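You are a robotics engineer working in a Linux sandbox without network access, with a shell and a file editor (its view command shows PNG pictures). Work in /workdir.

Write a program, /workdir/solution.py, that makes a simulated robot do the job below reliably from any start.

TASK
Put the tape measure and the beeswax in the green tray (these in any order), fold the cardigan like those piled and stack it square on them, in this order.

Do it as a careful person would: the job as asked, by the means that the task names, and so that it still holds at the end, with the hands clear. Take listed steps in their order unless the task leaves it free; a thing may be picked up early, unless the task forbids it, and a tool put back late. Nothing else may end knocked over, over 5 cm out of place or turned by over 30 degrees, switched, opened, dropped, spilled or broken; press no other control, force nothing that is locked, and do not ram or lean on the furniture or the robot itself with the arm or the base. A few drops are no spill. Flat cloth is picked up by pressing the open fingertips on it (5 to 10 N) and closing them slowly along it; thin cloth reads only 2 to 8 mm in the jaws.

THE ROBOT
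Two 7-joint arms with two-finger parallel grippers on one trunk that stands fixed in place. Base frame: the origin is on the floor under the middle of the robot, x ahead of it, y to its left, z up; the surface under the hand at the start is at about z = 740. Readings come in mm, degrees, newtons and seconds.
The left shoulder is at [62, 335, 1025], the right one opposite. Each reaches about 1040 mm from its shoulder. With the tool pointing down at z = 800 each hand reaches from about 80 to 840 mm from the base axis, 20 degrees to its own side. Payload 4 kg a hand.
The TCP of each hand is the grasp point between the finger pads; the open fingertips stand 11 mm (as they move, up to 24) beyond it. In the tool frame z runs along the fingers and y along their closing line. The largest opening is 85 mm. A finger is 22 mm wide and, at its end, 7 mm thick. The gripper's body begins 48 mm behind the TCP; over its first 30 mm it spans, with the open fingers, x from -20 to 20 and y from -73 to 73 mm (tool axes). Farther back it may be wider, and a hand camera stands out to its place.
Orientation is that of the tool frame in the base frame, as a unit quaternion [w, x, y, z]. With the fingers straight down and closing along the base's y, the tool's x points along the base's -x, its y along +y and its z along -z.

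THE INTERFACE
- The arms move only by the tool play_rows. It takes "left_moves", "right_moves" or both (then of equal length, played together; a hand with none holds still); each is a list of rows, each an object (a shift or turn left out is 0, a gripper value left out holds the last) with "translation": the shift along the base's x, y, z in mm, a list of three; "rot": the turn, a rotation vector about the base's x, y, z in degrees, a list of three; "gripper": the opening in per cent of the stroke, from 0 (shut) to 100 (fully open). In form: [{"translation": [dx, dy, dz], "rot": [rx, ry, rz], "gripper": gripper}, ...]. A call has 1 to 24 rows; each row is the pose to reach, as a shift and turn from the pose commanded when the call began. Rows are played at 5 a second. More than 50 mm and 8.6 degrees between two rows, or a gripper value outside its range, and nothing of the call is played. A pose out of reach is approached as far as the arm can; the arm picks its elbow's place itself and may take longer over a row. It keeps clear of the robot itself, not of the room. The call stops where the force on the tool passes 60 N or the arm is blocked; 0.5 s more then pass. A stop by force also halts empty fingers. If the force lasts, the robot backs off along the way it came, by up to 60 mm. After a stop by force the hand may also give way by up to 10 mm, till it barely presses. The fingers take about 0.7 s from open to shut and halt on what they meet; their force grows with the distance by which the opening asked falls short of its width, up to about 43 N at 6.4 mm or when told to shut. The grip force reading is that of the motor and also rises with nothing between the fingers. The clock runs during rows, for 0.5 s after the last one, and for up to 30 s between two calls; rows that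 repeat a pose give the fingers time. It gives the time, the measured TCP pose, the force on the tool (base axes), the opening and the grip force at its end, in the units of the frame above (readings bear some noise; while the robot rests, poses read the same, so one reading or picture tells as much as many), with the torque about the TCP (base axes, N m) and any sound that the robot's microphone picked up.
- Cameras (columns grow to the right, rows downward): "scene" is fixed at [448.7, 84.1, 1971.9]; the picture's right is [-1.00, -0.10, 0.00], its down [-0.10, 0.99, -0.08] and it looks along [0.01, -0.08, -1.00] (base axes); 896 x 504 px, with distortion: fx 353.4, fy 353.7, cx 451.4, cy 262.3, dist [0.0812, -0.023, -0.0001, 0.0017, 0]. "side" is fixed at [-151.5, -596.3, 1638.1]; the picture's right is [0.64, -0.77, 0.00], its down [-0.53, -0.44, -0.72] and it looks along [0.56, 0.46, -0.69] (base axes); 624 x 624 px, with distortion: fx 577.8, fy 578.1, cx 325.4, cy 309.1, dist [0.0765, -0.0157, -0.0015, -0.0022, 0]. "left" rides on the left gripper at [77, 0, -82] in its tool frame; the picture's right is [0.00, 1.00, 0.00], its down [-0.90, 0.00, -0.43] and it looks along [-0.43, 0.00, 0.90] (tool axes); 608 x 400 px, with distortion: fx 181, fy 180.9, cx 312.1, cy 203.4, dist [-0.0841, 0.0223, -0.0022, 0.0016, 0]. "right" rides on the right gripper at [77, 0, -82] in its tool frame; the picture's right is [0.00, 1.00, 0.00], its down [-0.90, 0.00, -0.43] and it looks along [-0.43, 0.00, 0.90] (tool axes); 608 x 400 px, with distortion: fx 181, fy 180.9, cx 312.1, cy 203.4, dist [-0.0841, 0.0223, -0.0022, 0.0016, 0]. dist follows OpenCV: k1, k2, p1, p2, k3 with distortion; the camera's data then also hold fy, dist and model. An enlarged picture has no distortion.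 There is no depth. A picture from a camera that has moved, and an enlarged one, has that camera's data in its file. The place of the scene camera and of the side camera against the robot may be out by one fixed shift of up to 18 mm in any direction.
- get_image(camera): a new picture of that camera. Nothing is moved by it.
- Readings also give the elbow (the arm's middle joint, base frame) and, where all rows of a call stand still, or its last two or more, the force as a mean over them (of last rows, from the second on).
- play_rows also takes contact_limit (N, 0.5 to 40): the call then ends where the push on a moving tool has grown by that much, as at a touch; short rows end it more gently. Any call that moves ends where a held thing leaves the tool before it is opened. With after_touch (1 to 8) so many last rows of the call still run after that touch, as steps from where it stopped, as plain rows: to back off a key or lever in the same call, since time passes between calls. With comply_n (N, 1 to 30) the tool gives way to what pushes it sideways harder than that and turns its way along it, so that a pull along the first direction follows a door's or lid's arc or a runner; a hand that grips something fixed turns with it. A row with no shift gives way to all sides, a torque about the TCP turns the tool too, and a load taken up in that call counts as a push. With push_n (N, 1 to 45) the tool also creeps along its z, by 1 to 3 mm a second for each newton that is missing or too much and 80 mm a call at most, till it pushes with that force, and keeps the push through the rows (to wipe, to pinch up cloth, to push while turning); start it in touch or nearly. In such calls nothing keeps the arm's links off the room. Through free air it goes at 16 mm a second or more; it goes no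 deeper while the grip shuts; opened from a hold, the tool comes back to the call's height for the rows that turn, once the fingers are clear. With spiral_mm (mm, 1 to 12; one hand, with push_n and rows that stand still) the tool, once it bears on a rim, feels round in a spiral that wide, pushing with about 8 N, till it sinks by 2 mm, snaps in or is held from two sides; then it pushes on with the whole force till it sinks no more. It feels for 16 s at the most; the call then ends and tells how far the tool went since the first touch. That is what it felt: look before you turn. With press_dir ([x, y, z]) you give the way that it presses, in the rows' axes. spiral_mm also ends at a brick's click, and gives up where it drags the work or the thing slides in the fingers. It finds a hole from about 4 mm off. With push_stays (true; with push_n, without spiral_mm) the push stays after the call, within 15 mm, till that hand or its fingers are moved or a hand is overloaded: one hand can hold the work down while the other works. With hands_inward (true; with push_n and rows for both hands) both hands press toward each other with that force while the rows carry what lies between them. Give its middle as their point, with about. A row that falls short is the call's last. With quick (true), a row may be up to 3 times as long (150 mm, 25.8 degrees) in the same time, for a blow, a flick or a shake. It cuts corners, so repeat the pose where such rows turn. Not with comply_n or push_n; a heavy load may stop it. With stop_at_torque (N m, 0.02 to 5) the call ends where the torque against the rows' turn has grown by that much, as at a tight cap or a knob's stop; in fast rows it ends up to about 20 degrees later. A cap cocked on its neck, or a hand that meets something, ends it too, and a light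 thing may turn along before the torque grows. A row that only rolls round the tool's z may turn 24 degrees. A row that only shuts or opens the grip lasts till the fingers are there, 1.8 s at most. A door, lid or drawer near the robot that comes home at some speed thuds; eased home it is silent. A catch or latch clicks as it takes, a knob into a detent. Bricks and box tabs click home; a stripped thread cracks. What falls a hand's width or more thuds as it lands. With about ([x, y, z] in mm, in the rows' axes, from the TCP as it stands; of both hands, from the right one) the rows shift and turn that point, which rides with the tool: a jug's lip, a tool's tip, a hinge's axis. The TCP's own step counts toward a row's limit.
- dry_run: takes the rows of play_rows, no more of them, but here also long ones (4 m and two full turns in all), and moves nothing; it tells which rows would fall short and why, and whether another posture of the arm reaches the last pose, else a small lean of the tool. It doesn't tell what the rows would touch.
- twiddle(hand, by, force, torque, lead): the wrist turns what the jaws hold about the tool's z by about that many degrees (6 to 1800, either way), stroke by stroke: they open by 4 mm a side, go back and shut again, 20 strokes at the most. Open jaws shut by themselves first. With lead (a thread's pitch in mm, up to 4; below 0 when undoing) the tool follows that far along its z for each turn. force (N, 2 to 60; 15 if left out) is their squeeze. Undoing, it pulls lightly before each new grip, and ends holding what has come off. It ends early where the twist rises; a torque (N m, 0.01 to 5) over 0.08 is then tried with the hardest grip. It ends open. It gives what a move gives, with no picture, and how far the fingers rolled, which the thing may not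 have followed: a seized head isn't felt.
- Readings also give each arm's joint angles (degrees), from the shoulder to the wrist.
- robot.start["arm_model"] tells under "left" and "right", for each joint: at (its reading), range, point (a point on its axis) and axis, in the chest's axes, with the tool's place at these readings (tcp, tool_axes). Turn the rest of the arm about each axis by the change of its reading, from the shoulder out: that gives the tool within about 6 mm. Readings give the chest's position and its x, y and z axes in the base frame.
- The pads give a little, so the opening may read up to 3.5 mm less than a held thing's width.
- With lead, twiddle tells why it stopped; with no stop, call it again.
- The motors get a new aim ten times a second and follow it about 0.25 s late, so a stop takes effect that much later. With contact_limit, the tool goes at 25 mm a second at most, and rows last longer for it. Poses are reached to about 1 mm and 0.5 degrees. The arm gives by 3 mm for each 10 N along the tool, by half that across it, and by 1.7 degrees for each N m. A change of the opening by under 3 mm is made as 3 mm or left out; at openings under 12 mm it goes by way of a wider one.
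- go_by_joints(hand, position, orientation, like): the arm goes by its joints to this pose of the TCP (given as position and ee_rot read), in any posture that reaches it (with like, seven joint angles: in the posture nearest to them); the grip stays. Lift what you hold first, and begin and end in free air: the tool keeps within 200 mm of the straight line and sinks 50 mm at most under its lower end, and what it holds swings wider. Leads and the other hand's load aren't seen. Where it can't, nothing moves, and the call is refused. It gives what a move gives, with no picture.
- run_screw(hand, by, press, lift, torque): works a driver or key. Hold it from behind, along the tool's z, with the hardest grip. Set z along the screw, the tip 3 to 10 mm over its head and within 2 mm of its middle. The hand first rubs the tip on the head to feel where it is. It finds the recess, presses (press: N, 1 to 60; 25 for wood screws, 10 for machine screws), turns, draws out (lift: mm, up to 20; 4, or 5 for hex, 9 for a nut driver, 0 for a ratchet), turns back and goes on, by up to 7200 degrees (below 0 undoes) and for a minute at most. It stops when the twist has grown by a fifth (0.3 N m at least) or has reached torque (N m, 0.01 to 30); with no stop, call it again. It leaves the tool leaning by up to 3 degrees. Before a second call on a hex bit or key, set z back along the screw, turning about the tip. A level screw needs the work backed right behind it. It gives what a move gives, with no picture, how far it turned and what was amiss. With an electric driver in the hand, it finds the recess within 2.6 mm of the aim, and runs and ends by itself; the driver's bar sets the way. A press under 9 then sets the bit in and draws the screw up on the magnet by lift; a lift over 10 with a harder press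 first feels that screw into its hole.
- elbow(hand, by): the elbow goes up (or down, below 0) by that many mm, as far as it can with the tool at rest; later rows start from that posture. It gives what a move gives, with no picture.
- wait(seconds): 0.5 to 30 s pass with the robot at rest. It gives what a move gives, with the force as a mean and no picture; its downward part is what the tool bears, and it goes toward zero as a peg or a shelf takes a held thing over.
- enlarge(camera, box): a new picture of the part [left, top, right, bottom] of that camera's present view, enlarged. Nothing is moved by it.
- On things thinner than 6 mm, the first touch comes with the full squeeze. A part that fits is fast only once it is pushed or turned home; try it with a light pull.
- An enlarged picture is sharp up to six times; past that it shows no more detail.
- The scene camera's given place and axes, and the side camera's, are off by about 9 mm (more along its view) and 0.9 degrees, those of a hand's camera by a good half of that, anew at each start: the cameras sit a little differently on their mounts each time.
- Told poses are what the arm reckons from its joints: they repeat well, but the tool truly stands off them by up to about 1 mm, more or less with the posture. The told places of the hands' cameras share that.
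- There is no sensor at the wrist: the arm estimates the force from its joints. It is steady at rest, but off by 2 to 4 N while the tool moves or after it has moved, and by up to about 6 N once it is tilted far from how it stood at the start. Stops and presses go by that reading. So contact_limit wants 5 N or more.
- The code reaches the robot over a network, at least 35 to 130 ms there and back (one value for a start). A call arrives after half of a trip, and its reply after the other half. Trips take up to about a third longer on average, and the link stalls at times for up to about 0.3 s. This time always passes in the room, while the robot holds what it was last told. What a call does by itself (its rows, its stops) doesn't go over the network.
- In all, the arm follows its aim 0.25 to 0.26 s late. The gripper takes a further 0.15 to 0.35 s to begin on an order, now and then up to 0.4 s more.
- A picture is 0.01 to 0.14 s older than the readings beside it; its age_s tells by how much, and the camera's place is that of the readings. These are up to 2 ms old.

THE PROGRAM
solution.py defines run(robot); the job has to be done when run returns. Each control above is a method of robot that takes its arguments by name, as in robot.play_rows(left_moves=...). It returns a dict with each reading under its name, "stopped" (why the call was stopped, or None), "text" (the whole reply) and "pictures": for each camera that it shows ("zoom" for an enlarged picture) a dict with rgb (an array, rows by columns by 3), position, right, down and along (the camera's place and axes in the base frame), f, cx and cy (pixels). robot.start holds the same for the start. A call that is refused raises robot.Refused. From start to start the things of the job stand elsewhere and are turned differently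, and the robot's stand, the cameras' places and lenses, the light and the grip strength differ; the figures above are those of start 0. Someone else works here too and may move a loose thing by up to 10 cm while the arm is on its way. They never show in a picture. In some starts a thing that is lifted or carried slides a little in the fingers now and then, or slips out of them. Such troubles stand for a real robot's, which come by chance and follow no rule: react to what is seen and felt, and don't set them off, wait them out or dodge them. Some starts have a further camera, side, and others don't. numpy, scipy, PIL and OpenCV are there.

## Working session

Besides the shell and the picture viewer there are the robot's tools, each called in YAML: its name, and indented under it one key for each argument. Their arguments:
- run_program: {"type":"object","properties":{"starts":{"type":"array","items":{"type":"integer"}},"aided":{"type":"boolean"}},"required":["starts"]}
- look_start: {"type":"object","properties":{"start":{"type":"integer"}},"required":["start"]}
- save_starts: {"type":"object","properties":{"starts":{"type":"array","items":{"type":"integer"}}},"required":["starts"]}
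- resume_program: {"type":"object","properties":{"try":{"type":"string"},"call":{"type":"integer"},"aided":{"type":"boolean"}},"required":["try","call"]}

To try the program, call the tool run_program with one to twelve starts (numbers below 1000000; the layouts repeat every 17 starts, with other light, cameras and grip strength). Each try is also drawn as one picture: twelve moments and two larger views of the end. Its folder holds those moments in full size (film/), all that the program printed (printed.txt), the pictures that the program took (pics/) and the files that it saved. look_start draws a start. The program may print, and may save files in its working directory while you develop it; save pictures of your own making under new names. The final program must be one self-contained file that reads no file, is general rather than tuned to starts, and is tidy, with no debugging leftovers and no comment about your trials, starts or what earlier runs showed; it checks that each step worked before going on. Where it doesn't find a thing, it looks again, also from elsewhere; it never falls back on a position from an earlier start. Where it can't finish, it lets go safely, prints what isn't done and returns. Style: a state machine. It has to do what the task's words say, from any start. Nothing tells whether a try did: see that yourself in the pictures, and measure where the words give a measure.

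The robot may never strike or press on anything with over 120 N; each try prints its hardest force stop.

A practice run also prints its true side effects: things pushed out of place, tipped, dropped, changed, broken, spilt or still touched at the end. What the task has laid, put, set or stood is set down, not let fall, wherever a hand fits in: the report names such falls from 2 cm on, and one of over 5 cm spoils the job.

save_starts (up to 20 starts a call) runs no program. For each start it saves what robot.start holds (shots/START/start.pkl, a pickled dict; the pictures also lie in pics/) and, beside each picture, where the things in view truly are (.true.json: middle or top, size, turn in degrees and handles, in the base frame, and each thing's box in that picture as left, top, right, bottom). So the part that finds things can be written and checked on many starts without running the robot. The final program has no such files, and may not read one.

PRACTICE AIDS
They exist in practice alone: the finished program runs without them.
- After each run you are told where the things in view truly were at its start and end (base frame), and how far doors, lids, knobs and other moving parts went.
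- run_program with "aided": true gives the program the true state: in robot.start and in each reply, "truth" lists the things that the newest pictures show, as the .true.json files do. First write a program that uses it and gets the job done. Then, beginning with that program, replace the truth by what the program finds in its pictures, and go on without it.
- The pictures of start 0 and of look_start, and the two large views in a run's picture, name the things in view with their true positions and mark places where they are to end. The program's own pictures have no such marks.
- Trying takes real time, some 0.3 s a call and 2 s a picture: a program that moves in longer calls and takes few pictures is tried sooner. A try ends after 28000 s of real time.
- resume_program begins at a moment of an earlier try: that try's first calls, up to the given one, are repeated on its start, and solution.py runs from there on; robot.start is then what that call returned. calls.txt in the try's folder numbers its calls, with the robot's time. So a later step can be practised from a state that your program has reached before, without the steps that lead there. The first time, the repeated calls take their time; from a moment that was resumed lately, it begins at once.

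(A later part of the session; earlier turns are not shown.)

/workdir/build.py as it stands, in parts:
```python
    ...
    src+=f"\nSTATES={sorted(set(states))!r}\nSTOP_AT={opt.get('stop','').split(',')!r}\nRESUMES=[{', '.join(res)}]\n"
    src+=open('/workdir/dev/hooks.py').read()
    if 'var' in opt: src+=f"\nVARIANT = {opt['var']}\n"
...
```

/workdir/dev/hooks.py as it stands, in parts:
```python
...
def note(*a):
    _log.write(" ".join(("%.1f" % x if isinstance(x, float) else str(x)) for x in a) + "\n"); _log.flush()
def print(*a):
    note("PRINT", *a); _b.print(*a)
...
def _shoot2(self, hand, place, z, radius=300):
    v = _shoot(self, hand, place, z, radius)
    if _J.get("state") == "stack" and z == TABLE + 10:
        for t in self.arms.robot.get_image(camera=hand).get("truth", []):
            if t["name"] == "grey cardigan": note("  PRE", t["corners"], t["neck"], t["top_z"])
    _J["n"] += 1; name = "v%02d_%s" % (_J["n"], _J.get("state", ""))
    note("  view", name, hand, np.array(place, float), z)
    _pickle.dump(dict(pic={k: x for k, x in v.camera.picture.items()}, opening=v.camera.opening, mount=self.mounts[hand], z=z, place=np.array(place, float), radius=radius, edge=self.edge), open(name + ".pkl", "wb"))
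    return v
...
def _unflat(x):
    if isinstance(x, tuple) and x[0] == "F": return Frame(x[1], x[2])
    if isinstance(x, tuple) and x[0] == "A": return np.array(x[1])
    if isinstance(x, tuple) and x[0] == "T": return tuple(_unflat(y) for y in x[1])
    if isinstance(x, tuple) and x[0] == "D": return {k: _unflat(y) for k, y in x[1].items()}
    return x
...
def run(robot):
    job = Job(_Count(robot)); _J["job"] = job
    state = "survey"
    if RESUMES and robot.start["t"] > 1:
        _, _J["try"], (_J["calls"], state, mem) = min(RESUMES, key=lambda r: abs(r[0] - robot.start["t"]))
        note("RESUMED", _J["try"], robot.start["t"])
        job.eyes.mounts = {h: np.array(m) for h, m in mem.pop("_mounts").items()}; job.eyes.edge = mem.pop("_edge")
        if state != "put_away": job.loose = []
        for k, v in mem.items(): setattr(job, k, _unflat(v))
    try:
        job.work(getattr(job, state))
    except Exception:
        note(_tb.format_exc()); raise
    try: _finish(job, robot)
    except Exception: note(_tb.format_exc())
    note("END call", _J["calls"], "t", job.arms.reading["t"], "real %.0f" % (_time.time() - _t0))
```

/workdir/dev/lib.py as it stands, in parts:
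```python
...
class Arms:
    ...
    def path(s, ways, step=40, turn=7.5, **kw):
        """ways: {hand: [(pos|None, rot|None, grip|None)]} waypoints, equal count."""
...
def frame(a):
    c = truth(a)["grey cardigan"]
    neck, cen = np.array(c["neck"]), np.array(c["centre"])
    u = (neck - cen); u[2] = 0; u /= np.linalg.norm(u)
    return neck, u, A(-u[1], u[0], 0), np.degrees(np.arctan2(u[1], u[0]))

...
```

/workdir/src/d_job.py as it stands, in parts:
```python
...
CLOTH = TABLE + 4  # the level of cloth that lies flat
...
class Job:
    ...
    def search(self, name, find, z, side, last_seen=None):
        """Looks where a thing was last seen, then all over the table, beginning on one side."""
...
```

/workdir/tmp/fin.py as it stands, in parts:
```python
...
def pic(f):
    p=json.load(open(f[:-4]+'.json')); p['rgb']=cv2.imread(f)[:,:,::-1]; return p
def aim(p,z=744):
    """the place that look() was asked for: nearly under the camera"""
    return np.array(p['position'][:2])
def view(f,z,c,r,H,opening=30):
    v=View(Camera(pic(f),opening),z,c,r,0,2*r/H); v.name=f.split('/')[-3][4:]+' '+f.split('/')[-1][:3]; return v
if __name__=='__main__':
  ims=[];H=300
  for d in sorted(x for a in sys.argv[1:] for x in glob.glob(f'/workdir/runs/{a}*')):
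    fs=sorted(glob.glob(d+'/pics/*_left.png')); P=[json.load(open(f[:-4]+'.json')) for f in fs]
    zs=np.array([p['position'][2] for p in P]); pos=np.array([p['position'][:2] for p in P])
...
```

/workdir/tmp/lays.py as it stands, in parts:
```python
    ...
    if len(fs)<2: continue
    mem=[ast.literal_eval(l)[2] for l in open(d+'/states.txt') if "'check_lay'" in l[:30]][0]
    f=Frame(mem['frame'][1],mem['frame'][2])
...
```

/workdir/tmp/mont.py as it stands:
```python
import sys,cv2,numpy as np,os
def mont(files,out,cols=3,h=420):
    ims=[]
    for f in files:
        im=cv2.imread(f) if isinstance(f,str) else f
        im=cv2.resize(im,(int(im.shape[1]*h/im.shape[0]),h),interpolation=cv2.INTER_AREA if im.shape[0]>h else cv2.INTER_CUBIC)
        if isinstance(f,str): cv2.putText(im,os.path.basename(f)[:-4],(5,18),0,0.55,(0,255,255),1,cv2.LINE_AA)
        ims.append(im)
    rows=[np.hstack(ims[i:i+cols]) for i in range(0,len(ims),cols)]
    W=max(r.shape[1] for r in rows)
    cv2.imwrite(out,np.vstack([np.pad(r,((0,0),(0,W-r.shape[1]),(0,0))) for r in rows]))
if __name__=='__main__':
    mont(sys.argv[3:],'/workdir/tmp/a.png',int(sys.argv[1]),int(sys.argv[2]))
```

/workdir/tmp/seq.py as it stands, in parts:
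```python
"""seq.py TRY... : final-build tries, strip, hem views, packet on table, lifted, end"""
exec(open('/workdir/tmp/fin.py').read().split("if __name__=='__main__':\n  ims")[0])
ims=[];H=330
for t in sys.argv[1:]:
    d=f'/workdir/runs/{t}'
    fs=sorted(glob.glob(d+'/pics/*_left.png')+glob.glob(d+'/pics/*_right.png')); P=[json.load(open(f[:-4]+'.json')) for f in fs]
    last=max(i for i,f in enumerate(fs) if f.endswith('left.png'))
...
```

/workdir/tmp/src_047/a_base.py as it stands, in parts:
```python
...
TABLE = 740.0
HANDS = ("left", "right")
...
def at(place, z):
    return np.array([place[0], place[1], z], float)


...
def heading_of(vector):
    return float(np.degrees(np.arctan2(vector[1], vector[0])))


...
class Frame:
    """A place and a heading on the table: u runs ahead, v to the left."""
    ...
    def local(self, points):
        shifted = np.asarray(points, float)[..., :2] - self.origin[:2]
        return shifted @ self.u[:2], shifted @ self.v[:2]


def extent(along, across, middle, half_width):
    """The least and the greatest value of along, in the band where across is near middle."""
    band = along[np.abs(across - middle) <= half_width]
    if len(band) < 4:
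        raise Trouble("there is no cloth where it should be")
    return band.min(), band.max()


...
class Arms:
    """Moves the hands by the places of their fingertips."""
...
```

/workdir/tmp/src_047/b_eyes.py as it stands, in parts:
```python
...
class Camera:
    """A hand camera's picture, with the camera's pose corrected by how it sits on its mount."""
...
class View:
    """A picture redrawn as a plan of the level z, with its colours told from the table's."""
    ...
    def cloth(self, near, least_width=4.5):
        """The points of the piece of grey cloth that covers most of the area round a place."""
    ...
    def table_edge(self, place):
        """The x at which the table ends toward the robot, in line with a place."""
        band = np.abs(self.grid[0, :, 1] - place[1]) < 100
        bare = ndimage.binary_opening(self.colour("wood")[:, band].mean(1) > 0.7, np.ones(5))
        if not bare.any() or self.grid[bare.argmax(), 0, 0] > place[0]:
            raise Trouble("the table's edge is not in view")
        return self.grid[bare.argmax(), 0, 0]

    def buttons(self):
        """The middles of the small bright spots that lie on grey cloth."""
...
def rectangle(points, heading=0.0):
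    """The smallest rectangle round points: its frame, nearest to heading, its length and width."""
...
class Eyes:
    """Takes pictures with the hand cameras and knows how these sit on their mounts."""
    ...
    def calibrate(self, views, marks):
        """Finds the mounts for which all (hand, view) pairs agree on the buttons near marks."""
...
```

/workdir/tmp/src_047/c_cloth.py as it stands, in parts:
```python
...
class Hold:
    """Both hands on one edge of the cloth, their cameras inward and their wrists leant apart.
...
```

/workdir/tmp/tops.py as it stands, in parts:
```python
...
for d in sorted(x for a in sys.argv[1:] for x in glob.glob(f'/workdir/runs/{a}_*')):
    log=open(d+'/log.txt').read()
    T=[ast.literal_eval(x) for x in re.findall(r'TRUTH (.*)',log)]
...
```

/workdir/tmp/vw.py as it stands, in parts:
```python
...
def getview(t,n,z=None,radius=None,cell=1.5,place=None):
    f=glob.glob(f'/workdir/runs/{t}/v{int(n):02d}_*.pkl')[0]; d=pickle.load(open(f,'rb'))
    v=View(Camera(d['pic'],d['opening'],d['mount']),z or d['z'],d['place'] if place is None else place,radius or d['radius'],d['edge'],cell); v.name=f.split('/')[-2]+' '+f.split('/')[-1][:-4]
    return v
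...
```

```bash
cd /workdir && cat > tmp/mkstate.py <<'E'
"""mkstate.py TRY... : writes the 'stack' state of final-build tries, so that they can be resumed"""
exec(open('/workdir/tmp/fin.py').read().split("if __name__=='__main__':\n  ims")[0])
def tip(p):
    right,down,along=(np.array(p[k]) for k in('right','down','along'))
    a=np.arctan2(0.43,0.9); z=np.cos(a)*along-np.sin(a)*down; x=np.cross(right,z)
    return np.array(p['position'])-77*x+(82+22)*z
for t in sys.argv[1:]:
    d=f'/workdir/runs/{t}'
    fs=sorted(glob.glob(d+'/pics/*_left.png')+glob.glob(d+'/pics/*_right.png'))[2:]
    hand=lambda f:'left' if f.endswith('left.png') else 'right'
    P=[pic(f) for f in fs]
    i=0
    while True:
        row=View(Camera(P[i],85),CLOTH,tip(P[i])+[0,57,0],340).row(4,9)
        if row is not None: break
        i+=1
    mid=at(row.mean(0),0); e=Eyes(None)
    e.calibrate([(hand(fs[k]),View(Camera(P[k],85),CLOTH,mid,300)) for k in range(i+1,i+9)],row)
    edge=View(Camera(P[i+9],85,e.mounts['left']),TABLE,mid,330).table_edge(mid)
    last=max(k for k,f in enumerate(fs) if f.endswith('left.png'))
    origin=tip(P[last-3])-[0,57,0]; pile=tip(P[last-6])-[0,57,0]
    calls=[l.split() for l in open(d+'/calls.txt') if l[0].isdigit()]
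    imgs=[int(c[0]) for c in calls if c[3]=='get_image']; n=imgs[2:][last-7] if 0 else imgs[last-7]+3
    # the call after which stack began: the third move after the hem pictures
    T=[c[1] for c in calls if int(c[0])==n][0]
    print(t,'mid',mid,'edge',edge,'origin',origin,'pile',pile,'call',n,T,len(imgs),len(fs),[c[3] for c in calls if n-5<=int(c[0])<=n+2])
    mem={'folded':True,'on_pile':False,'stacked':False,'middle':('A',mid.tolist()),'pile':('A',[*pile[:2].tolist(),790.0]),'frame':('F',[*origin[:2].tolist(),0.0],999.0),'sides':[],'_mounts':{h:m.tolist() for h,m in e.mounts.items()},'_edge':float(edge)}
    open(d+'/states.txt','w').write(repr((n,'stack',mem))+'\n'); open(d+'/log.txt','w').write(f'STATE stack call {n} t {T} real 0\n')
E
python3 tmp/mkstate.py 047_start105 047_start108 047_start104
python3 - <<'E'
s=open('/workdir/dev/hooks.py').read()
old="        for k, v in mem.items(): setattr(job, k, _unflat(v))\n"
new=old+"        if job.frame and job.frame.heading == 999:\n            job.frame = Frame(job.frame.origin, heading_of((job.arms.tip('left') + job.arms.tip('right')) / 2 - job.frame.origin)); note('heading', job.frame.heading)\n"
if 'heading == 999' not in s: open('/workdir/dev/hooks.py','w').write(s.replace(old,new))
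E
```

```text
047_start105 mid [556.5 -87.4   0. ] edge 339.00396189305 origin [ 531.2 -111.5  940.2] pile [727.2 237.9 980.2] call 146 229.8 53 53 ['play_rows', 'get_image', 'get_image', 'play_rows', 'play_rows', 'play_rows', 'play_rows', 'get_image']
047_start108 mid [611.1 -91.9   0. ] edge 390.5887406437664 origin [ 531.2 -102.   938.9] pile [775.3 237.2 979.8] call 148 237.5 54 54 ['play_rows', 'get_image', 'get_image', 'play_rows', 'play_rows', 'play_rows', 'play_rows', 'get_image']
047_start104 mid [607.4  55.9   0. ] edge 389.89924043771794 origin [532.   45.2 939.7] pile [775.2 384.5 978.3] call 147 227.8 55 55 ['play_rows', 'get_image', 'get_image', 'play_rows', 'play_rows', 'play_rows', 'play_rows', 'get_image']
```

```bash
cd /workdir && cat > dev/carry.py <<'E'

def _snap(arms, tag):
    if _J.get("state") != "stack": return
    _J["k"] = _J.get("k", 0) + 1
    for hand in HANDS:
        p = arms.robot.enlarge(camera=hand, box=[192, 20, 432, 290])["pictures"]["zoom"]["rgb"]
        cv2.imwrite("s%s%02d_%s.png" % (hand[0], _J["k"], tag), p[:, :, ::-1])
_go0, _pinch0, _unpinch0 = Hold.go, Arms.pinch, Arms.unpinch
def _go1(self, *a):
    _go0(self, *a); _snap(self.arms, "go")
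def _pinch1(self, *a):
    _snap(self, "before"); _pinch0(self, *a); _snap(self, "pinch")
def _unpinch1(self, *a):
    _unpinch0(self, *a); _snap(self, "open")
Hold.go, Arms.pinch, Arms.unpinch = _go1, _pinch1, _unpinch1
E
python3 build.py stop=put_away from=047_start105:stack,047_start108:stack,047_start104:stack extra=probe,carry
```

```text
047_start105 resume at call 146 t 229.8
047_start108 resume at call 148 t 237.5
047_start104 resume at call 147 t 227.8
```

resume_program:
  try: "047_start105"
  call: 146
  aided: true

```text
start 105: the program ran to its end; ended at 277 s after 50 calls; force stops 0; side effects: none; picture: runs/048_start105/film.png
truly, at the start (base frame, mm): tape measure middle [438.0, -428.0, 751.0], turned -63.0 degrees; green tray top [734.0, -451.0, 745.0], turned -16.0 degrees; beeswax middle [446.0, -312.0, 750.0], turned 94.0 degrees; grey cardigan middle [574.0, -90.0, 742.0], its own corners (two of the hem, then the upper outer ends) [[463.0, 260.0, 746.0], [483.0, -446.0, 746.0], [720.0, -250.0, 741.0], [711.0, 78.0, 741.0]], the middle of its top edge [757.0, -85.0, 742.0], 100% lying open; green tray middle [734.0, -451.0, 752.0], turned -16.0 degrees
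truly, at the end (base frame, mm): tape measure middle [742.0, -415.0, 756.0], turned -109.0 degrees; green tray top [734.0, -451.0, 745.0], turned -16.0 degrees; beeswax middle [725.0, -485.0, 755.0], turned 78.0 degrees; grey cardigan middle [712.0, 229.0, 812.0], its own corners (two of the hem, then the upper outer ends) [[713.0, 287.0, 808.0], [745.0, 228.0, 799.0], [785.0, 211.0, 802.0], [696.0, 326.0, 815.0]], the middle of its top edge [769.0, 236.0, 802.0], 23% lying open; folded cardigan middle [740.0, 234.0, 778.0], turned -89.0 degrees; folded cardigan middle [746.0, 242.0, 753.0], turned -91.0 degrees; green tray middle [734.0, -451.0, 752.0], turned -16.0 degrees
Not done: the tape measure is not in the tray.
Not done: the beeswax is not in the tray.
```

```bash
cd /workdir; cut -c1-200 runs/048_start105/log.txt | head -60; python3 - <<'E'
import sys,glob,cv2,numpy as np; sys.path.insert(0,'tmp')
from mont import mont
fs=sorted(glob.glob('runs/048_start105/sl*.png'))+sorted(glob.glob('runs/048_start105/sr*.png'))
ims=[]
for f in fs:
    im=cv2.imread(f); im=np.clip(255*(im/np.percentile(im,90)*0.9)**0.8,0,255).astype(np.uint8); cv2.putText(im,f.split('/')[-1][:-4],(5,30),0,1,(0,0,255),2); ims.append(im)
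n=len(fs)//2; print(n)
mont([ims[i] for i in (0,1,2,3,4,5,6)]+[ims[n+i] for i in (0,1,2,3,4,5,6)],'tmp/a.png',7,320)
E
```

```text
RESUMED 047_start105 229.8
heading 0.7
STATE stack call 146 t 229.8 real 853
    play t=232.0 n=8  | l [727. 296. 980.] miss 1 F[-0. -0. -1.] w20.8 gf0
  view v01_stack left [727.2 237.9 790. ] 790.0
    play t=233.3 n=3  | l [626. 293. 950.] miss 1 F[ 2. -2.  0.] w20.8 gf0
  view v02_stack left [626.8 236.4   0. ] 790.0
    play t=234.6 n=3  | l [742. 293. 950.] miss 1 F[-0. -1.  0.] w20.8 gf0
  view v03_stack left [741.8 236.4   0. ] 790.0
    play t=237.9 n=9  | l [532. -53. 940.] miss 2 F[-1. -1.  1.] w20.8 gf0 | r [ 450. -512.  960.] miss 1 F[ 1. -2. -0.] w21.1 gf0
  PRE [[448.0, -184.0, 756.0], [604.0, -204.0, 742.0], [641.0, -27.0, 749.0], [466.0, -16.0, 770.0]] [591.0, -116.0, 746.0] 790.0
  view v04_stack left [ 531.2 -111.5    0. ] 750.0
    play t=241.5 n=11  | l [619. -48. 752.] miss 2 F[ 0. -3.  2.] w60.8 gf0 | r [ 591. -168.  752.] miss 1 F[ 2. -1.  2.] w61.1 gf0
    play t=244.3 n=10 ('push_n', 9.67690103702933)  | l [594. -51. 749.] miss 6 F[ 3. -1.  9.] w4.8 gf39 | r [ 568. -160.  753.] miss 4 F[ 4. -1.  9.] w6.7 gf29
    play t=245.9 n=4  | l [550. -39. 806.] miss 7 F[-0. -2. -2.] w4.8 gf39 | r [ 524. -155.  806.] miss 7 F[ 2. -1. -1.] w6.7 gf28
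  view v05_stack left [ 581.  -105.3    0. ] 744.0
  view v06_stack right [ 581.  -105.3    0. ] 744.0
    play t=248.2 n=7  | l [506. -31. 961.] miss 1 F[ 0. -2. -0.] w4.8 gf39 | r [ 479. -146.  960.] miss 0 F[ 2. -1. -2.] w6.7 gf29
    play t=252.1 n=12  | l [655. 298. 954.] miss 1 F[-0. -2.  1.] w4.5 gf39 | r [647. 181. 956.] miss 1 F[ 2. -0.  0.] w6.7 gf29
    play t=256.0 n=12  | l [784. 300. 822.] miss 1 F[ 1. -2. -1.] w4.5 gf39 | r [776. 182. 823.] miss 1 F[ 2. -0. -0.] w6.7 gf28
  view v07_laid left [779.9 240.4 822.9] 808
  view v08_laid right [779.9 240.4 822.9] 808
    play t=258.0 n=6  | l [809. 302. 822.] miss 0 F[-1. -2.  1.] w61.1 gf0 | r [800. 181. 821.] miss 2 F[ 3. -1. -1.] w61.4 gf0
    play t=259.9 n=3  | l [779. 338. 913.] miss 1 F[-1. -2.  2.] w61.1 gf0 | r [772. 146. 912.] miss 2 F[ 2. -0.  1.] w61.4 gf0
STATE check_stack call 181 t 259.9 real 1213
    play t=262.5 n=10  | l [740. 291. 980.] miss 1 F[ 1. -1.  2.] w61.1 gf0 | r [ 449. -166.  961.] miss 2 F[ 1. -1.  1.] w61.4 gf0
  view v09_check_stack left [739.4 234.1   0. ] 805.9
STATE put_away call 183 t 262.5 real 1219
PRINT Not done: the tape measure is not in the tray.
PRINT Not done: the beeswax is not in the tray.
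    play t=263.6 n=2  | l [ 739.  291. 1039.] miss 1 F[-1. -1. -2.] w61.1 gf0
  view v10_top left [739.4 234.1   0. ] 803
    play t=265.1 n=3  | l [819. 291. 941.] miss 1 F[-0. -2. -1.] w61.1 gf0
  view v11_far left [819.4 234.1 740. ] 808
    play t=268.6 n=13  | l [509. 254. 900.] miss 0 F[ 1. -1. -1.] w61.1 gf0
TRUTH {'name': 'grey cardigan', 'centre': [712.0, 229.0, 812.0], 'corners': [[635.0, 283.0, 815.0], [670.0, 136.0, 808.0], [818.0, 155.0, 801.0], [823.0, 329.0, 801.0]], 'top_z': 855.0, 'own_corners':
TRUTH {'name': 'folded cardigan', 'centre': [740.0, 234.0, 778.0], 'size': [184.0, 183.0, 26.0], 'yaw': -89.0, 'tilt': 0, 'foot_top_z': [766.0, 791.0]}
TRUTH {'name': 'folded cardigan', 'centre': [746.0, 242.0, 753.0], 'size': [184.0, 183.0, 26.0], 'yaw': -91.0, 'tilt': 0, 'foot_top_z': [739.0, 767.0]}
    play t=270.2 n=4  | l [509. 253. 919.] miss 1 F[ 1. -1. -2.] w61.1 gf0 | r [ 449. -166.  960.] miss 0 F[ 1. -1.  0.] w61.4 gf0
END call 191 t 277.3 real 1251
7
```

View /workdir/tmp/a.png

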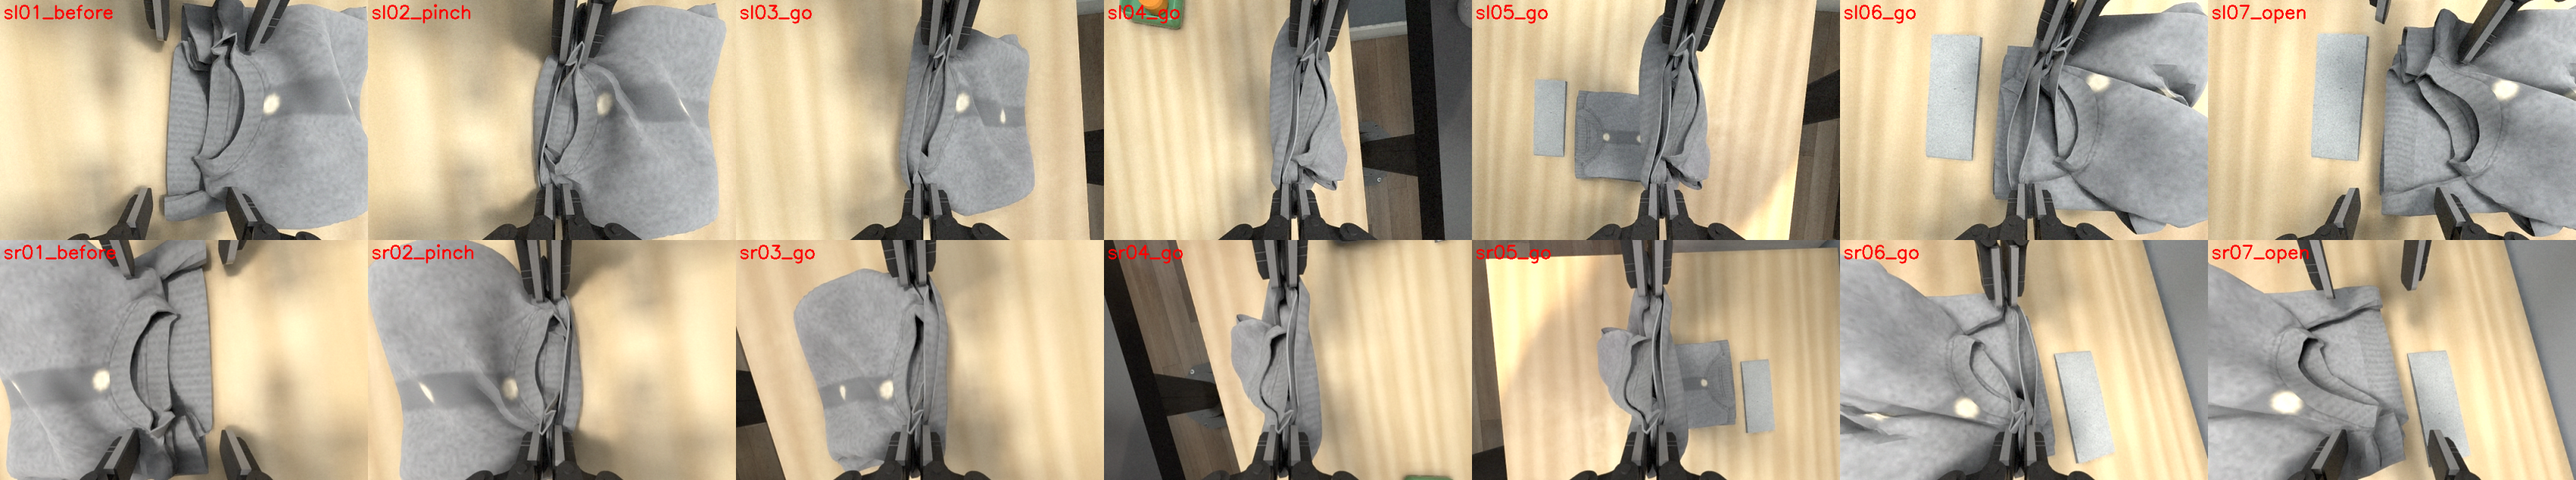

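resume_program:
  try: "047_start108"
  call: 148
  aided: true

```text
start 108: the program ran to its end; ended at 292 s after 50 calls; force stops 0; side effects: none; picture: runs/049_start108/film.png
truly, at the start (base frame, mm): tape measure middle [460.0, -409.0, 751.0], turned 83.0 degrees; green tray top [765.0, -447.0, 745.0], turned -1.0 degrees; beeswax middle [479.0, -309.0, 750.0], turned 96.0 degrees; grey cardigan middle [624.0, -90.0, 742.0], its own corners (two of the hem, then the upper outer ends) [[493.0, 253.0, 746.0], [554.0, -451.0, 746.0], [779.0, -242.0, 741.0], [751.0, 86.0, 741.0]], the middle of its top edge [807.0, -74.0, 742.0], 100% lying open; folded cardigan middle [790.0, 234.0, 778.0], turned -89.0 degrees; folded cardigan middle [796.0, 242.0, 753.0], turned -91.0 degrees
truly, at the end (base frame, mm): tape measure middle [764.0, -411.0, 756.0], turned 81.0 degrees; green tray top [766.0, -447.0, 745.0], turned -1.0 degrees; beeswax middle [764.0, -482.0, 755.0], turned 95.0 degrees; grey cardigan middle [776.0, 241.0, 809.0], its own corners (two of the hem, then the upper outer ends) [[794.0, 269.0, 802.0], [813.0, 232.0, 816.0], [853.0, 218.0, 814.0], [813.0, 288.0, 799.0]], the middle of its top edge [845.0, 236.0, 802.0], 21% lying open; folded cardigan middle [790.0, 235.0, 778.0], turned -89.0 degrees; green tray middle [766.0, -447.0, 752.0], turned -1.0 degrees; folded cardigan middle [796.0, 242.0, 753.0], turned -91.0 degrees
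Not done: the tape measure is not in the tray.
Not done: the beeswax is not in the tray.
```

```bash
cd /workdir; cut -c1-200 runs/049_start108/log.txt | sed -n 10,26p; cat > tmp/sn2.py <<'E'
import sys,glob,cv2,numpy as np; sys.path.insert(0,'tmp')
from mont import mont
ims=[]
for t in sys.argv[1:]:
  for h in 'lr':
    fs=sorted(glob.glob(f'runs/{t}/s{h}*.png'))
    for f in [fs[i] for i in (0,1,-4,-2,-1)]:
        im=cv2.imread(f); im=np.clip(255*(im/np.percentile(im,90)*0.9)**0.8,0,255).astype(np.uint8); cv2.putText(im,f.split('/')[-1][:-4],(5,30),0,1,(0,0,255),2); ims.append(im)
mont(ims,'tmp/a.png',5,260)
E
python3 tmp/sn2.py 049_start108
```

```text
    play t=246.2 n=10  | l [531. -44. 940.] miss 1 F[ 0. -1.  0.] w21.3 gf0 | r [ 450. -502.  960.] miss 1 F[0. 1. 1.] w20.8 gf0
  PRE [[451.0, -24.0, 750.0], [460.0, -188.0, 755.0], [621.0, -187.0, 742.0], [623.0, -7.0, 743.0]] [599.0, -102.0, 746.0] 793.0
  view v04_stack left [ 531.2 -102.     0. ] 750.0
    play t=249.4 n=11  | l [598. -37. 752.] miss 1 F[1. 0. 1.] w61.1 gf0 | r [ 601. -160.  751.] miss 1 F[2. 0. 1.] w60.8 gf0
    play t=254.1 n=10 ('push_n', 8.746906546726636)  | l [575. -43. 753.] miss 5 F[ 2.  0. 10.] w7.5 gf22 | r [ 573. -154.  751.] miss 5 F[-1.  2. 14.] w9.6 gf27
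    play t=255.8 n=4  | l [529. -39. 804.] miss 9 F[ 0.  1. -1.] w7.3 gf21 | r [ 531. -160.  804.] miss 8 F[ 2.  3. -1.] w8.3 gf23
  view v05_stack left [573.8 -98.6   0. ] 744.0
  view v06_stack right [573.8 -98.6   0. ] 744.0
    play t=258.6 n=7  | l [484. -41. 960.] miss 1 F[-1. -1. -2.] w7.3 gf21 | r [ 483. -159.  959.] miss 1 F[ 2.  2. -1.] w8.3 gf23
    play t=262.3 n=13  | l [707. 297. 944.] miss 1 F[ 0. -1.  1.] w7.3 gf21 | r [700. 179. 945.] miss 0 F[1. 1. 0.] w8.3 gf23
    play t=265.4 n=11  | l [826. 296. 822.] miss 1 F[-2.  1. -0.] w6.8 gf21 | r [820. 178. 822.] miss 1 F[0. 0. 1.] w8.3 gf22
  view v07_laid left [822.6 237.6 821.3] 808
  view v08_laid right [822.6 237.6 821.3] 808
    play t=267.9 n=6  | l [851. 297. 821.] miss 1 F[0. 1. 1.] w61.6 gf0 | r [845. 177. 821.] miss 1 F[1. 1. 1.] w61.1 gf0
    play t=270.7 n=3  | l [821. 332. 911.] miss 1 F[-0.  1.  0.] w61.6 gf0 | r [815. 142. 911.] miss 0 F[ 1.  1. -0.] w61.1 gf0
STATE check_stack call 183 t 270.7 real 1432
    play t=274.4 n=11  | l [787. 295. 980.] miss 1 F[ 1.  0. -1.] w61.6 gf0 | r [ 450. -163.  960.] miss 0 F[2. 2. 1.] w61.1 gf0
```

View /workdir/tmp/a.png

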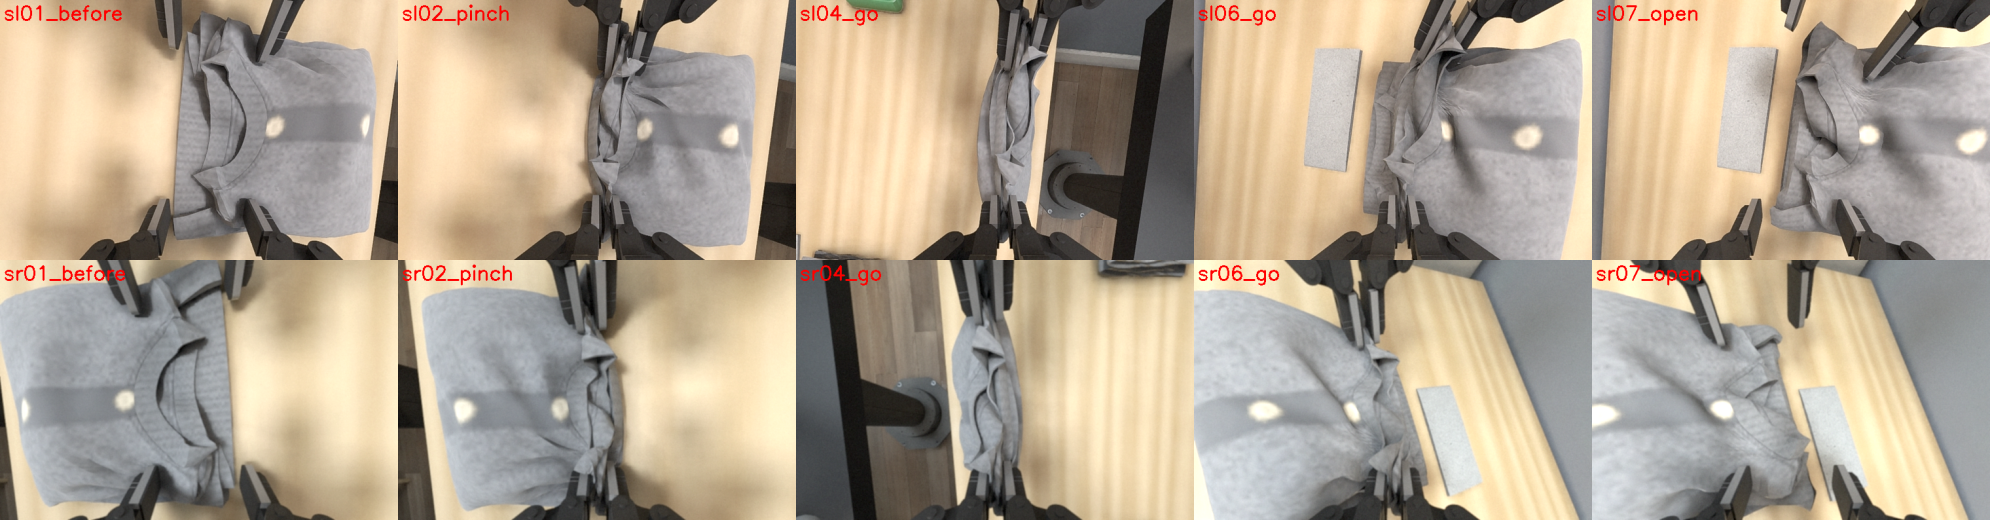

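```bash
cd /workdir && cat tmp/chk.py | head -40; python3 tmp/vw.py 049_start108:4,7,8,9,99 r=130 h=360 c=5 lines=0
```

```text
exec(open('/workdir/tmp/vw.py').read().split("if __name__")[0])
import ast,re
for d in sorted(x for a in sys.argv[1:] for x in glob.glob(f'/workdir/runs/{a}_*')):
    t=d.split('/')[-1]; fs=sorted(glob.glob(f'{d}/v*_check_stack.pkl')); log=open(d+'/log.txt').read()
    pr=re.findall(r'PRINT (.*)',log); E=re.findall(r'STATE fold_in_half[^E]*EDGES (.*)',log)
    print(t[4:],'|',E[-1] if E else '', '|', pr if pr else '', 'TB' if 'Traceback' in log else '')
    if not fs: continue
    mem=[ast.literal_eval(l)[2] for l in open(d+'/states.txt') if "'check_stack'" in l[:30]][-1]
    goal=Frame(mem['goal'][1],mem['goal'][2]); v=getview(t+'/',fs[-1].split('/')[-1][1:3])
    try:
        u,w=goal.local(v.cloth(goal.origin,12)); s='size %.0fx%.0f miss %.0f %.0f buttons %s'%(np.ptp(u),np.ptp(w),u.max()+u.min(),w.max()+w.min(),np.array(goal.local(v.buttons())).T.round().astype(int).tolist())
    except Trouble: s='-'
    T=[ast.literal_eval(x) for x in re.findall(r'TRUTH (.*)',log)]
    if len(T)>1:
        g=[x for x in T if 'neck' in x][0]; p=max((x for x in T if 'size' in x),key=lambda x:x['centre'][2]); f=Frame(p['centre'],wrap(p['yaw'],90))
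        cu,cv=f.local(np.array(g['corners'])); s+=' | true u %s v %s neck %s top %d'%(np.sort(cu).round().astype(int).tolist(),np.sort(cv).round().astype(int).tolist(),np.array(f.local(g['neck'])).round().astype(int).tolist(),g['top_z'])
    print('     ',s)
```

View /workdir/tmp/a.png

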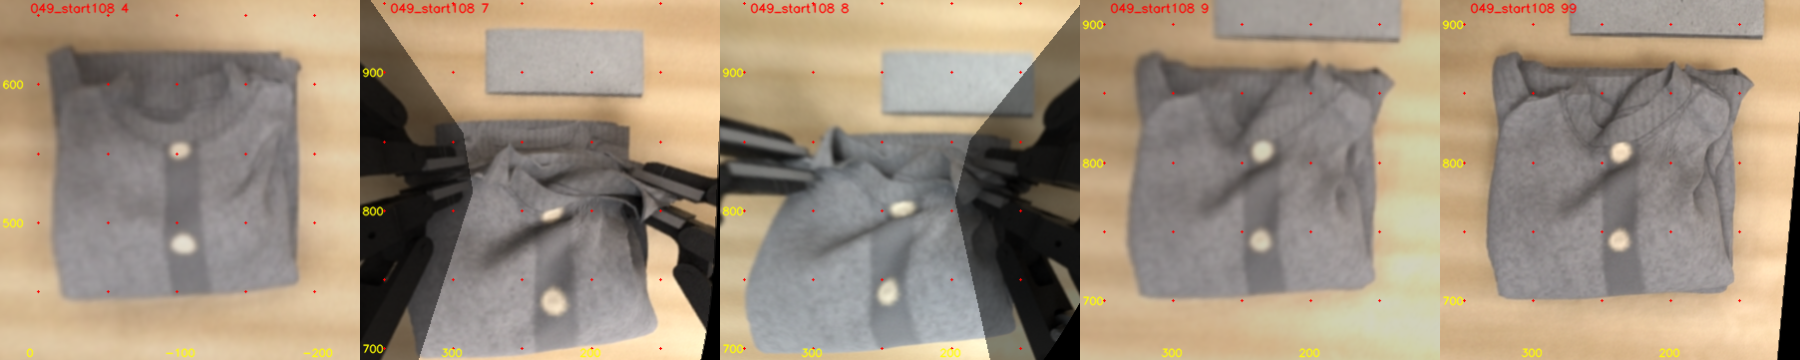

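```bash
cd /workdir && cat > tmp/inner.py <<'E'
exec(open('/workdir/tmp/vw.py').read().split("if __name__")[0])
import ast,re
ims=[]
for d in sorted(x for a in sys.argv[1:] for x in glob.glob(f'/workdir/runs/{a}_*')):
    t=d.split('/')[-1]; log=open(d+'/log.txt').read()
    m=re.search(r'view v(\d+)_stack left \[(.*?)\] 750',log)
    if not m: continue
    v=getview(t+'/',m[1]); o=np.array(m[2].split(),float)
    pts=v.cloth(o,12); f,l,w=rectangle(pts); u,vv=f.local(pts); b=v.buttons(); bu,bv=f.local(b); k=np.argsort(-bu); bu,bv=bu[k],bv[k]
    e=[extent(u,vv,s*65,8)[1] for s in(1,-1)]; e2=[extent(u,vv,s*40,8)[1] for s in(1,-1)]
    W=re.search(r'push_n.*? w([\d.]+).*? w([\d.]+)',log[m.end():])
    hd=heading_of((bu[0]-bu[1],bv[0]-bv[1])) if len(bu)>1 else 99
    print(t,'head %.0f size %.0fx%.0f edges %.0f %.0f (%.0f %.0f) button %.0f %.0f n%d placket %.0f  inner-button %.0f %.0f  w'%(f.heading,l,w,*e,*e2,bu[0],bv[0],len(bu),hd,e[0]-53-bu[0],e[1]-53-bu[0]),W[1],W[2], re.search(r'PRE.* ([\d.]+)\n',log)[1])
E
python3 tmp/inner.py 043 044 048 049
```

```text
043_start10 head -8 size 179x192 edges 84 81 (84 81) button 21 6 n2 placket 0  inner-button 10 8  w 9.4 8.0 785.0
043_start18 head 1 size 179x179 edges 89 88 (89 87) button 22 -3 n2 placket -3  inner-button 14 13  w 7.1 8.4 784.0
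043_start19 head -3 size 176x188 edges 87 80 (88 85) button 23 3 n2 placket 1  inner-button 11 4  w 9.6 8.8 791.0
043_start2 head -3 size 175x192 edges 87 87 (87 87) button 22 4 n2 placket -6  inner-button 13 13  w 7.9 7.3 787.0
043_start20 head -2 size 172x171 edges 84 86 (85 86) button 20 -6 n2 placket -3  inner-button 11 13  w 8.4 7.2 792.0
043_start22 head 2 size 175x164 edges 87 87 (87 86) button 20 -10 n2 placket -7  inner-button 14 14  w 7.9 7.9 788.0
043_start23 head -1 size 174x177 edges 81 83 (87 86) button 27 1 n2 placket -3  inner-button 1 4  w 9.6 8.7 785.0
043_start24 head 0 size 177x182 edges 84 88 (86 88) button 23 5 n2 placket -0  inner-button 8 13  w 8.6 9.0 785.0
043_start26 head -3 size 177x174 edges 87 88 (85 86) button 18 5 n2 placket -3  inner-button 15 17  w 8.2 7.3 788.0
043_start28 head 1 size 171x180 edges 70 83 (82 85) button 26 -15 n2 placket -0  inner-button -9 3  w 6.8 8.7 798.0
043_start33 head -4 size 172x191 edges 84 84 (84 86) button 26 -6 n2 placket -5  inner-button 5 5  w 8.5 8.7 788.0
043_start8 head -6 size 173x179 edges 84 85 (84 86) button 24 9 n2 placket -3  inner-button 7 9  w 10.4 9.2 794.0
044_start19 head 4 size 179x171 edges 84 83 (89 85) button 21 2 n2 placket -1  inner-button 10 9  w 7.6 8.4 792.0
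044_start28 head -3 size 175x184 edges 85 88 (84 87) button 25 -4 n2 placket 1  inner-button 6 9  w 8.0 9.9 792.0
044_start34 head 0 size 176x178 edges 88 85 (86 85) button 22 -2 n2 placket -1  inner-button 13 10  w 8.0 9.5 788.0
044_start35 head 0 size 176x172 edges 88 80 (88 86) button 20 1 n2 placket -6  inner-button 15 7  w 11.2 8.3 789.0
044_start37 head 2 size 179x185 edges 88 86 (89 88) button 23 7 n2 placket 2  inner-button 12 10  w 7.8 8.1 782.0
044_start39 head -2 size 176x185 edges 87 85 (85 87) button 17 -6 n2 placket -2  inner-button 17 15  w 8.8 9.6 788.0
044_start40 head 1 size 177x180 edges 83 85 (88 87) button 26 2 n2 placket -1  inner-button 4 6  w 8.3 7.9 783.0
044_start43 head 2 size 182x189 edges 86 91 (85 89) button 14 -12 n2 placket -7  inner-button 18 24  w 7.7 6.7 791.0
044_start44 head -1 size 180x176 edges 85 89 (89 90) button 13 0 n2 placket -1  inner-button 19 23  w 7.6 7.6 792.0
044_start45 head -7 size 184x193 edges 91 88 (88 88) button 16 -2 n2 placket -1  inner-button 22 18  w 8.1 8.1 789.0
044_start46 head -3 size 178x190 edges 87 88 (88 88) button 21 -4 n2 placket -1  inner-button 13 14  w 7.2 6.8 786.0
044_start50 head -7 size 178x193 edges 85 84 (88 86) button 30 5 n2 placket 1  inner-button 3 2  w 8.8 8.8 787.0
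048_start105 head -11 size 187x204 edges 88 81 (89 88) button 11 -5 n2 placket 2  inner-button 25 18  w 4.8 6.7 790.0
049_start108 head 1 size 179x178 edges 86 86 (88 87) button 18 -3 n2 placket 2  inner-button 16 16  w 7.5 9.6 793.0
```

```bash
cd /workdir && cat > tmp/cs.py <<'E'
exec(open('/workdir/tmp/vw.py').read().split("if __name__")[0])
import ast,re
for d in sorted(x for a in sys.argv[1:] for x in glob.glob(f'/workdir/runs/{a}_*')):
    t=d.split('/')[-1]; fs=sorted(glob.glob(f'{d}/v*_check_stack.pkl'))
    if not fs: continue
    mem=[ast.literal_eval(l)[2] for l in open(d+'/states.txt') if "'check_stack'" in l[:30]][-1]
    goal=Frame(mem['goal'][1],mem['goal'][2]); v=getview(t+'/',fs[-1].split('/')[-1][1:3])
    u,w=goal.local(v.cloth(goal.origin,12)); r,l=extent(w,u,-25,85)
    print(t,'near %.0f left %.0f right %.0f'%(u.min(),l,r),np.array(goal.local(v.buttons())).T.round().astype(int).tolist())
E
python3 tmp/cs.py 043 044 048 049; python3 tmp/chk.py 044 048 049 | grep size
```

```text
043_start10 near -89 left 92 right -94 [[-43, 5], [25, 2]]
043_start18 near -88 left 85 right -94 [[-42, -3], [28, -2]]
043_start19 near -82 left 96 right -90 [[-27, 3], [40, 11]]
043_start2 near -81 left 98 right -84 [[-31, 19], [39, 11]]
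043_start20 near -84 left 80 right -82 [[-30, -2], [33, -7]]
043_start22 near -82 left 81 right -82 [[-38, -5], [34, -8]]
043_start23 near -82 left 93 right -88 [[-36, 4], [32, 3]]
043_start24 near -80 left 95 right -85 [[-37, 10], [32, 8]]
043_start26 near -85 left 89 right -78 [[-46, 12], [24, 7]]
043_start28 near -81 left 87 right -98 [[-31, -23], [36, -15]]
043_start33 near -81 left 98 right -90 [[-32, 1], [35, -7]]
043_start8 near -82 left 90 right -86 [[-38, 13], [29, 7]]
044_start19 near -93 left 86 right -84 [[-53, 6], [16, 5]]
044_start28 near -86 left 92 right -88 [[-39, -5], [27, -8]]
044_start34 near -82 left 88 right -94 [[-38, 4], [29, -1]]
044_start35 near -87 left 90 right -82 [[-49, 13], [20, 1]]
044_start37 near -88 left 94 right -93 [[-42, 6], [27, 6]]
044_start39 near -84 left 95 right -85 [[-43, 6], [20, -1]]
044_start40 near -88 left 88 right -86 [[-45, 7], [27, 4]]
044_start43 near -97 left 94 right -95 [[-59, -2], [12, -9]]
044_start44 near -87 left 88 right -87 [[-50, 6], [20, -1]]
044_start45 near -87 left 90 right -99 [[-48, -4], [23, -9]]
044_start46 near -89 left 95 right -94 [[-42, -1], [26, -4]]
044_start50 near -86 left 100 right -87 [[-33, 10], [33, 3]]
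048_start105 near -117 left 96 right -98 [[0, -17]]
049_start108 near -86 left 94 right -90 [[-44, 0], [21, -2]]
      size 172x170 miss -14 2 buttons [[-53, 6], [16, 5]] | true u [-87, -84, 67, 70] v [-82, -79, 70, 81] neck [58, -2] top 842
      size 174x180 miss 3 3 buttons [[-39, -5], [27, -8]] | true u [-82, -79, 86, 88] v [-88, -83, 86, 91] neck [63, -3] top 842
      size 174x183 miss 9 -6 buttons [[-38, 4], [29, -1]] | true u [-79, -77, 84, 91] v [-86, -80, 69, 87] neck [66, -11] top 838
      size 170x172 miss -4 8 buttons [[-49, 13], [20, 1]] | true u [-80, -76, 71, 84] v [-80, -74, 79, 91] neck [58, -13] top 840
      size 172x188 miss -4 2 buttons [[-42, 6], [27, 6]] | true u [-84, -81, 77, 84] v [-92, -90, 87, 93] neck [70, 5] top 829
      size 172x180 miss 4 10 buttons [[-43, 6], [20, -1]] | true u [-82, -72, 75, 88] v [-87, -79, 89, 92] neck [63, -9] top 837
      size 170x174 miss -8 3 buttons [[-45, 7], [27, 4]] | true u [-79, -78, 68, 68] v [-81, -80, 86, 89] neck [60, 3] top 836
      size 177x189 miss -16 -1 buttons [[-59, -2], [12, -9]] | true u [-91, -80, 67, 81] v [-94, -79, 89, 96] neck [49, -10] top 842
      size 171x176 miss -3 2 buttons [[-50, 6], [20, -1]] | true u [-81, -80, 80, 81] v [-85, -80, 79, 91] neck [64, -7] top 839
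      size 178x190 miss 4 -8 buttons [[-48, -4], [23, -9]] | true u [-83, -81, 87, 88] v [-93, -78, 86, 93] neck [62, -13] top 836
      size 172x189 miss -5 2 buttons [[-42, -1], [26, -4]] | true u [-86, -76, 77, 84] v [-97, -87, 88, 95] neck [69, -10] top 831
      size 174x187 miss 2 13 buttons [[-33, 10], [33, 3]] | true u [-87, -71, 63, 86] v [-81, -78, 97, 103] neck [59, -4] top 836
      size 204x194 miss -30 -2 buttons [[0, -17]] | true u [-104, -72, 77, 85] v [-97, -80, 51, 94] neck [29, 1] top 855
      size 176x188 miss 4 2 buttons [[-44, 0], [21, -2]] | true u [-82, -75, 82, 90] v [-83, -81, 83, 89] neck [55, 0] top 841
```

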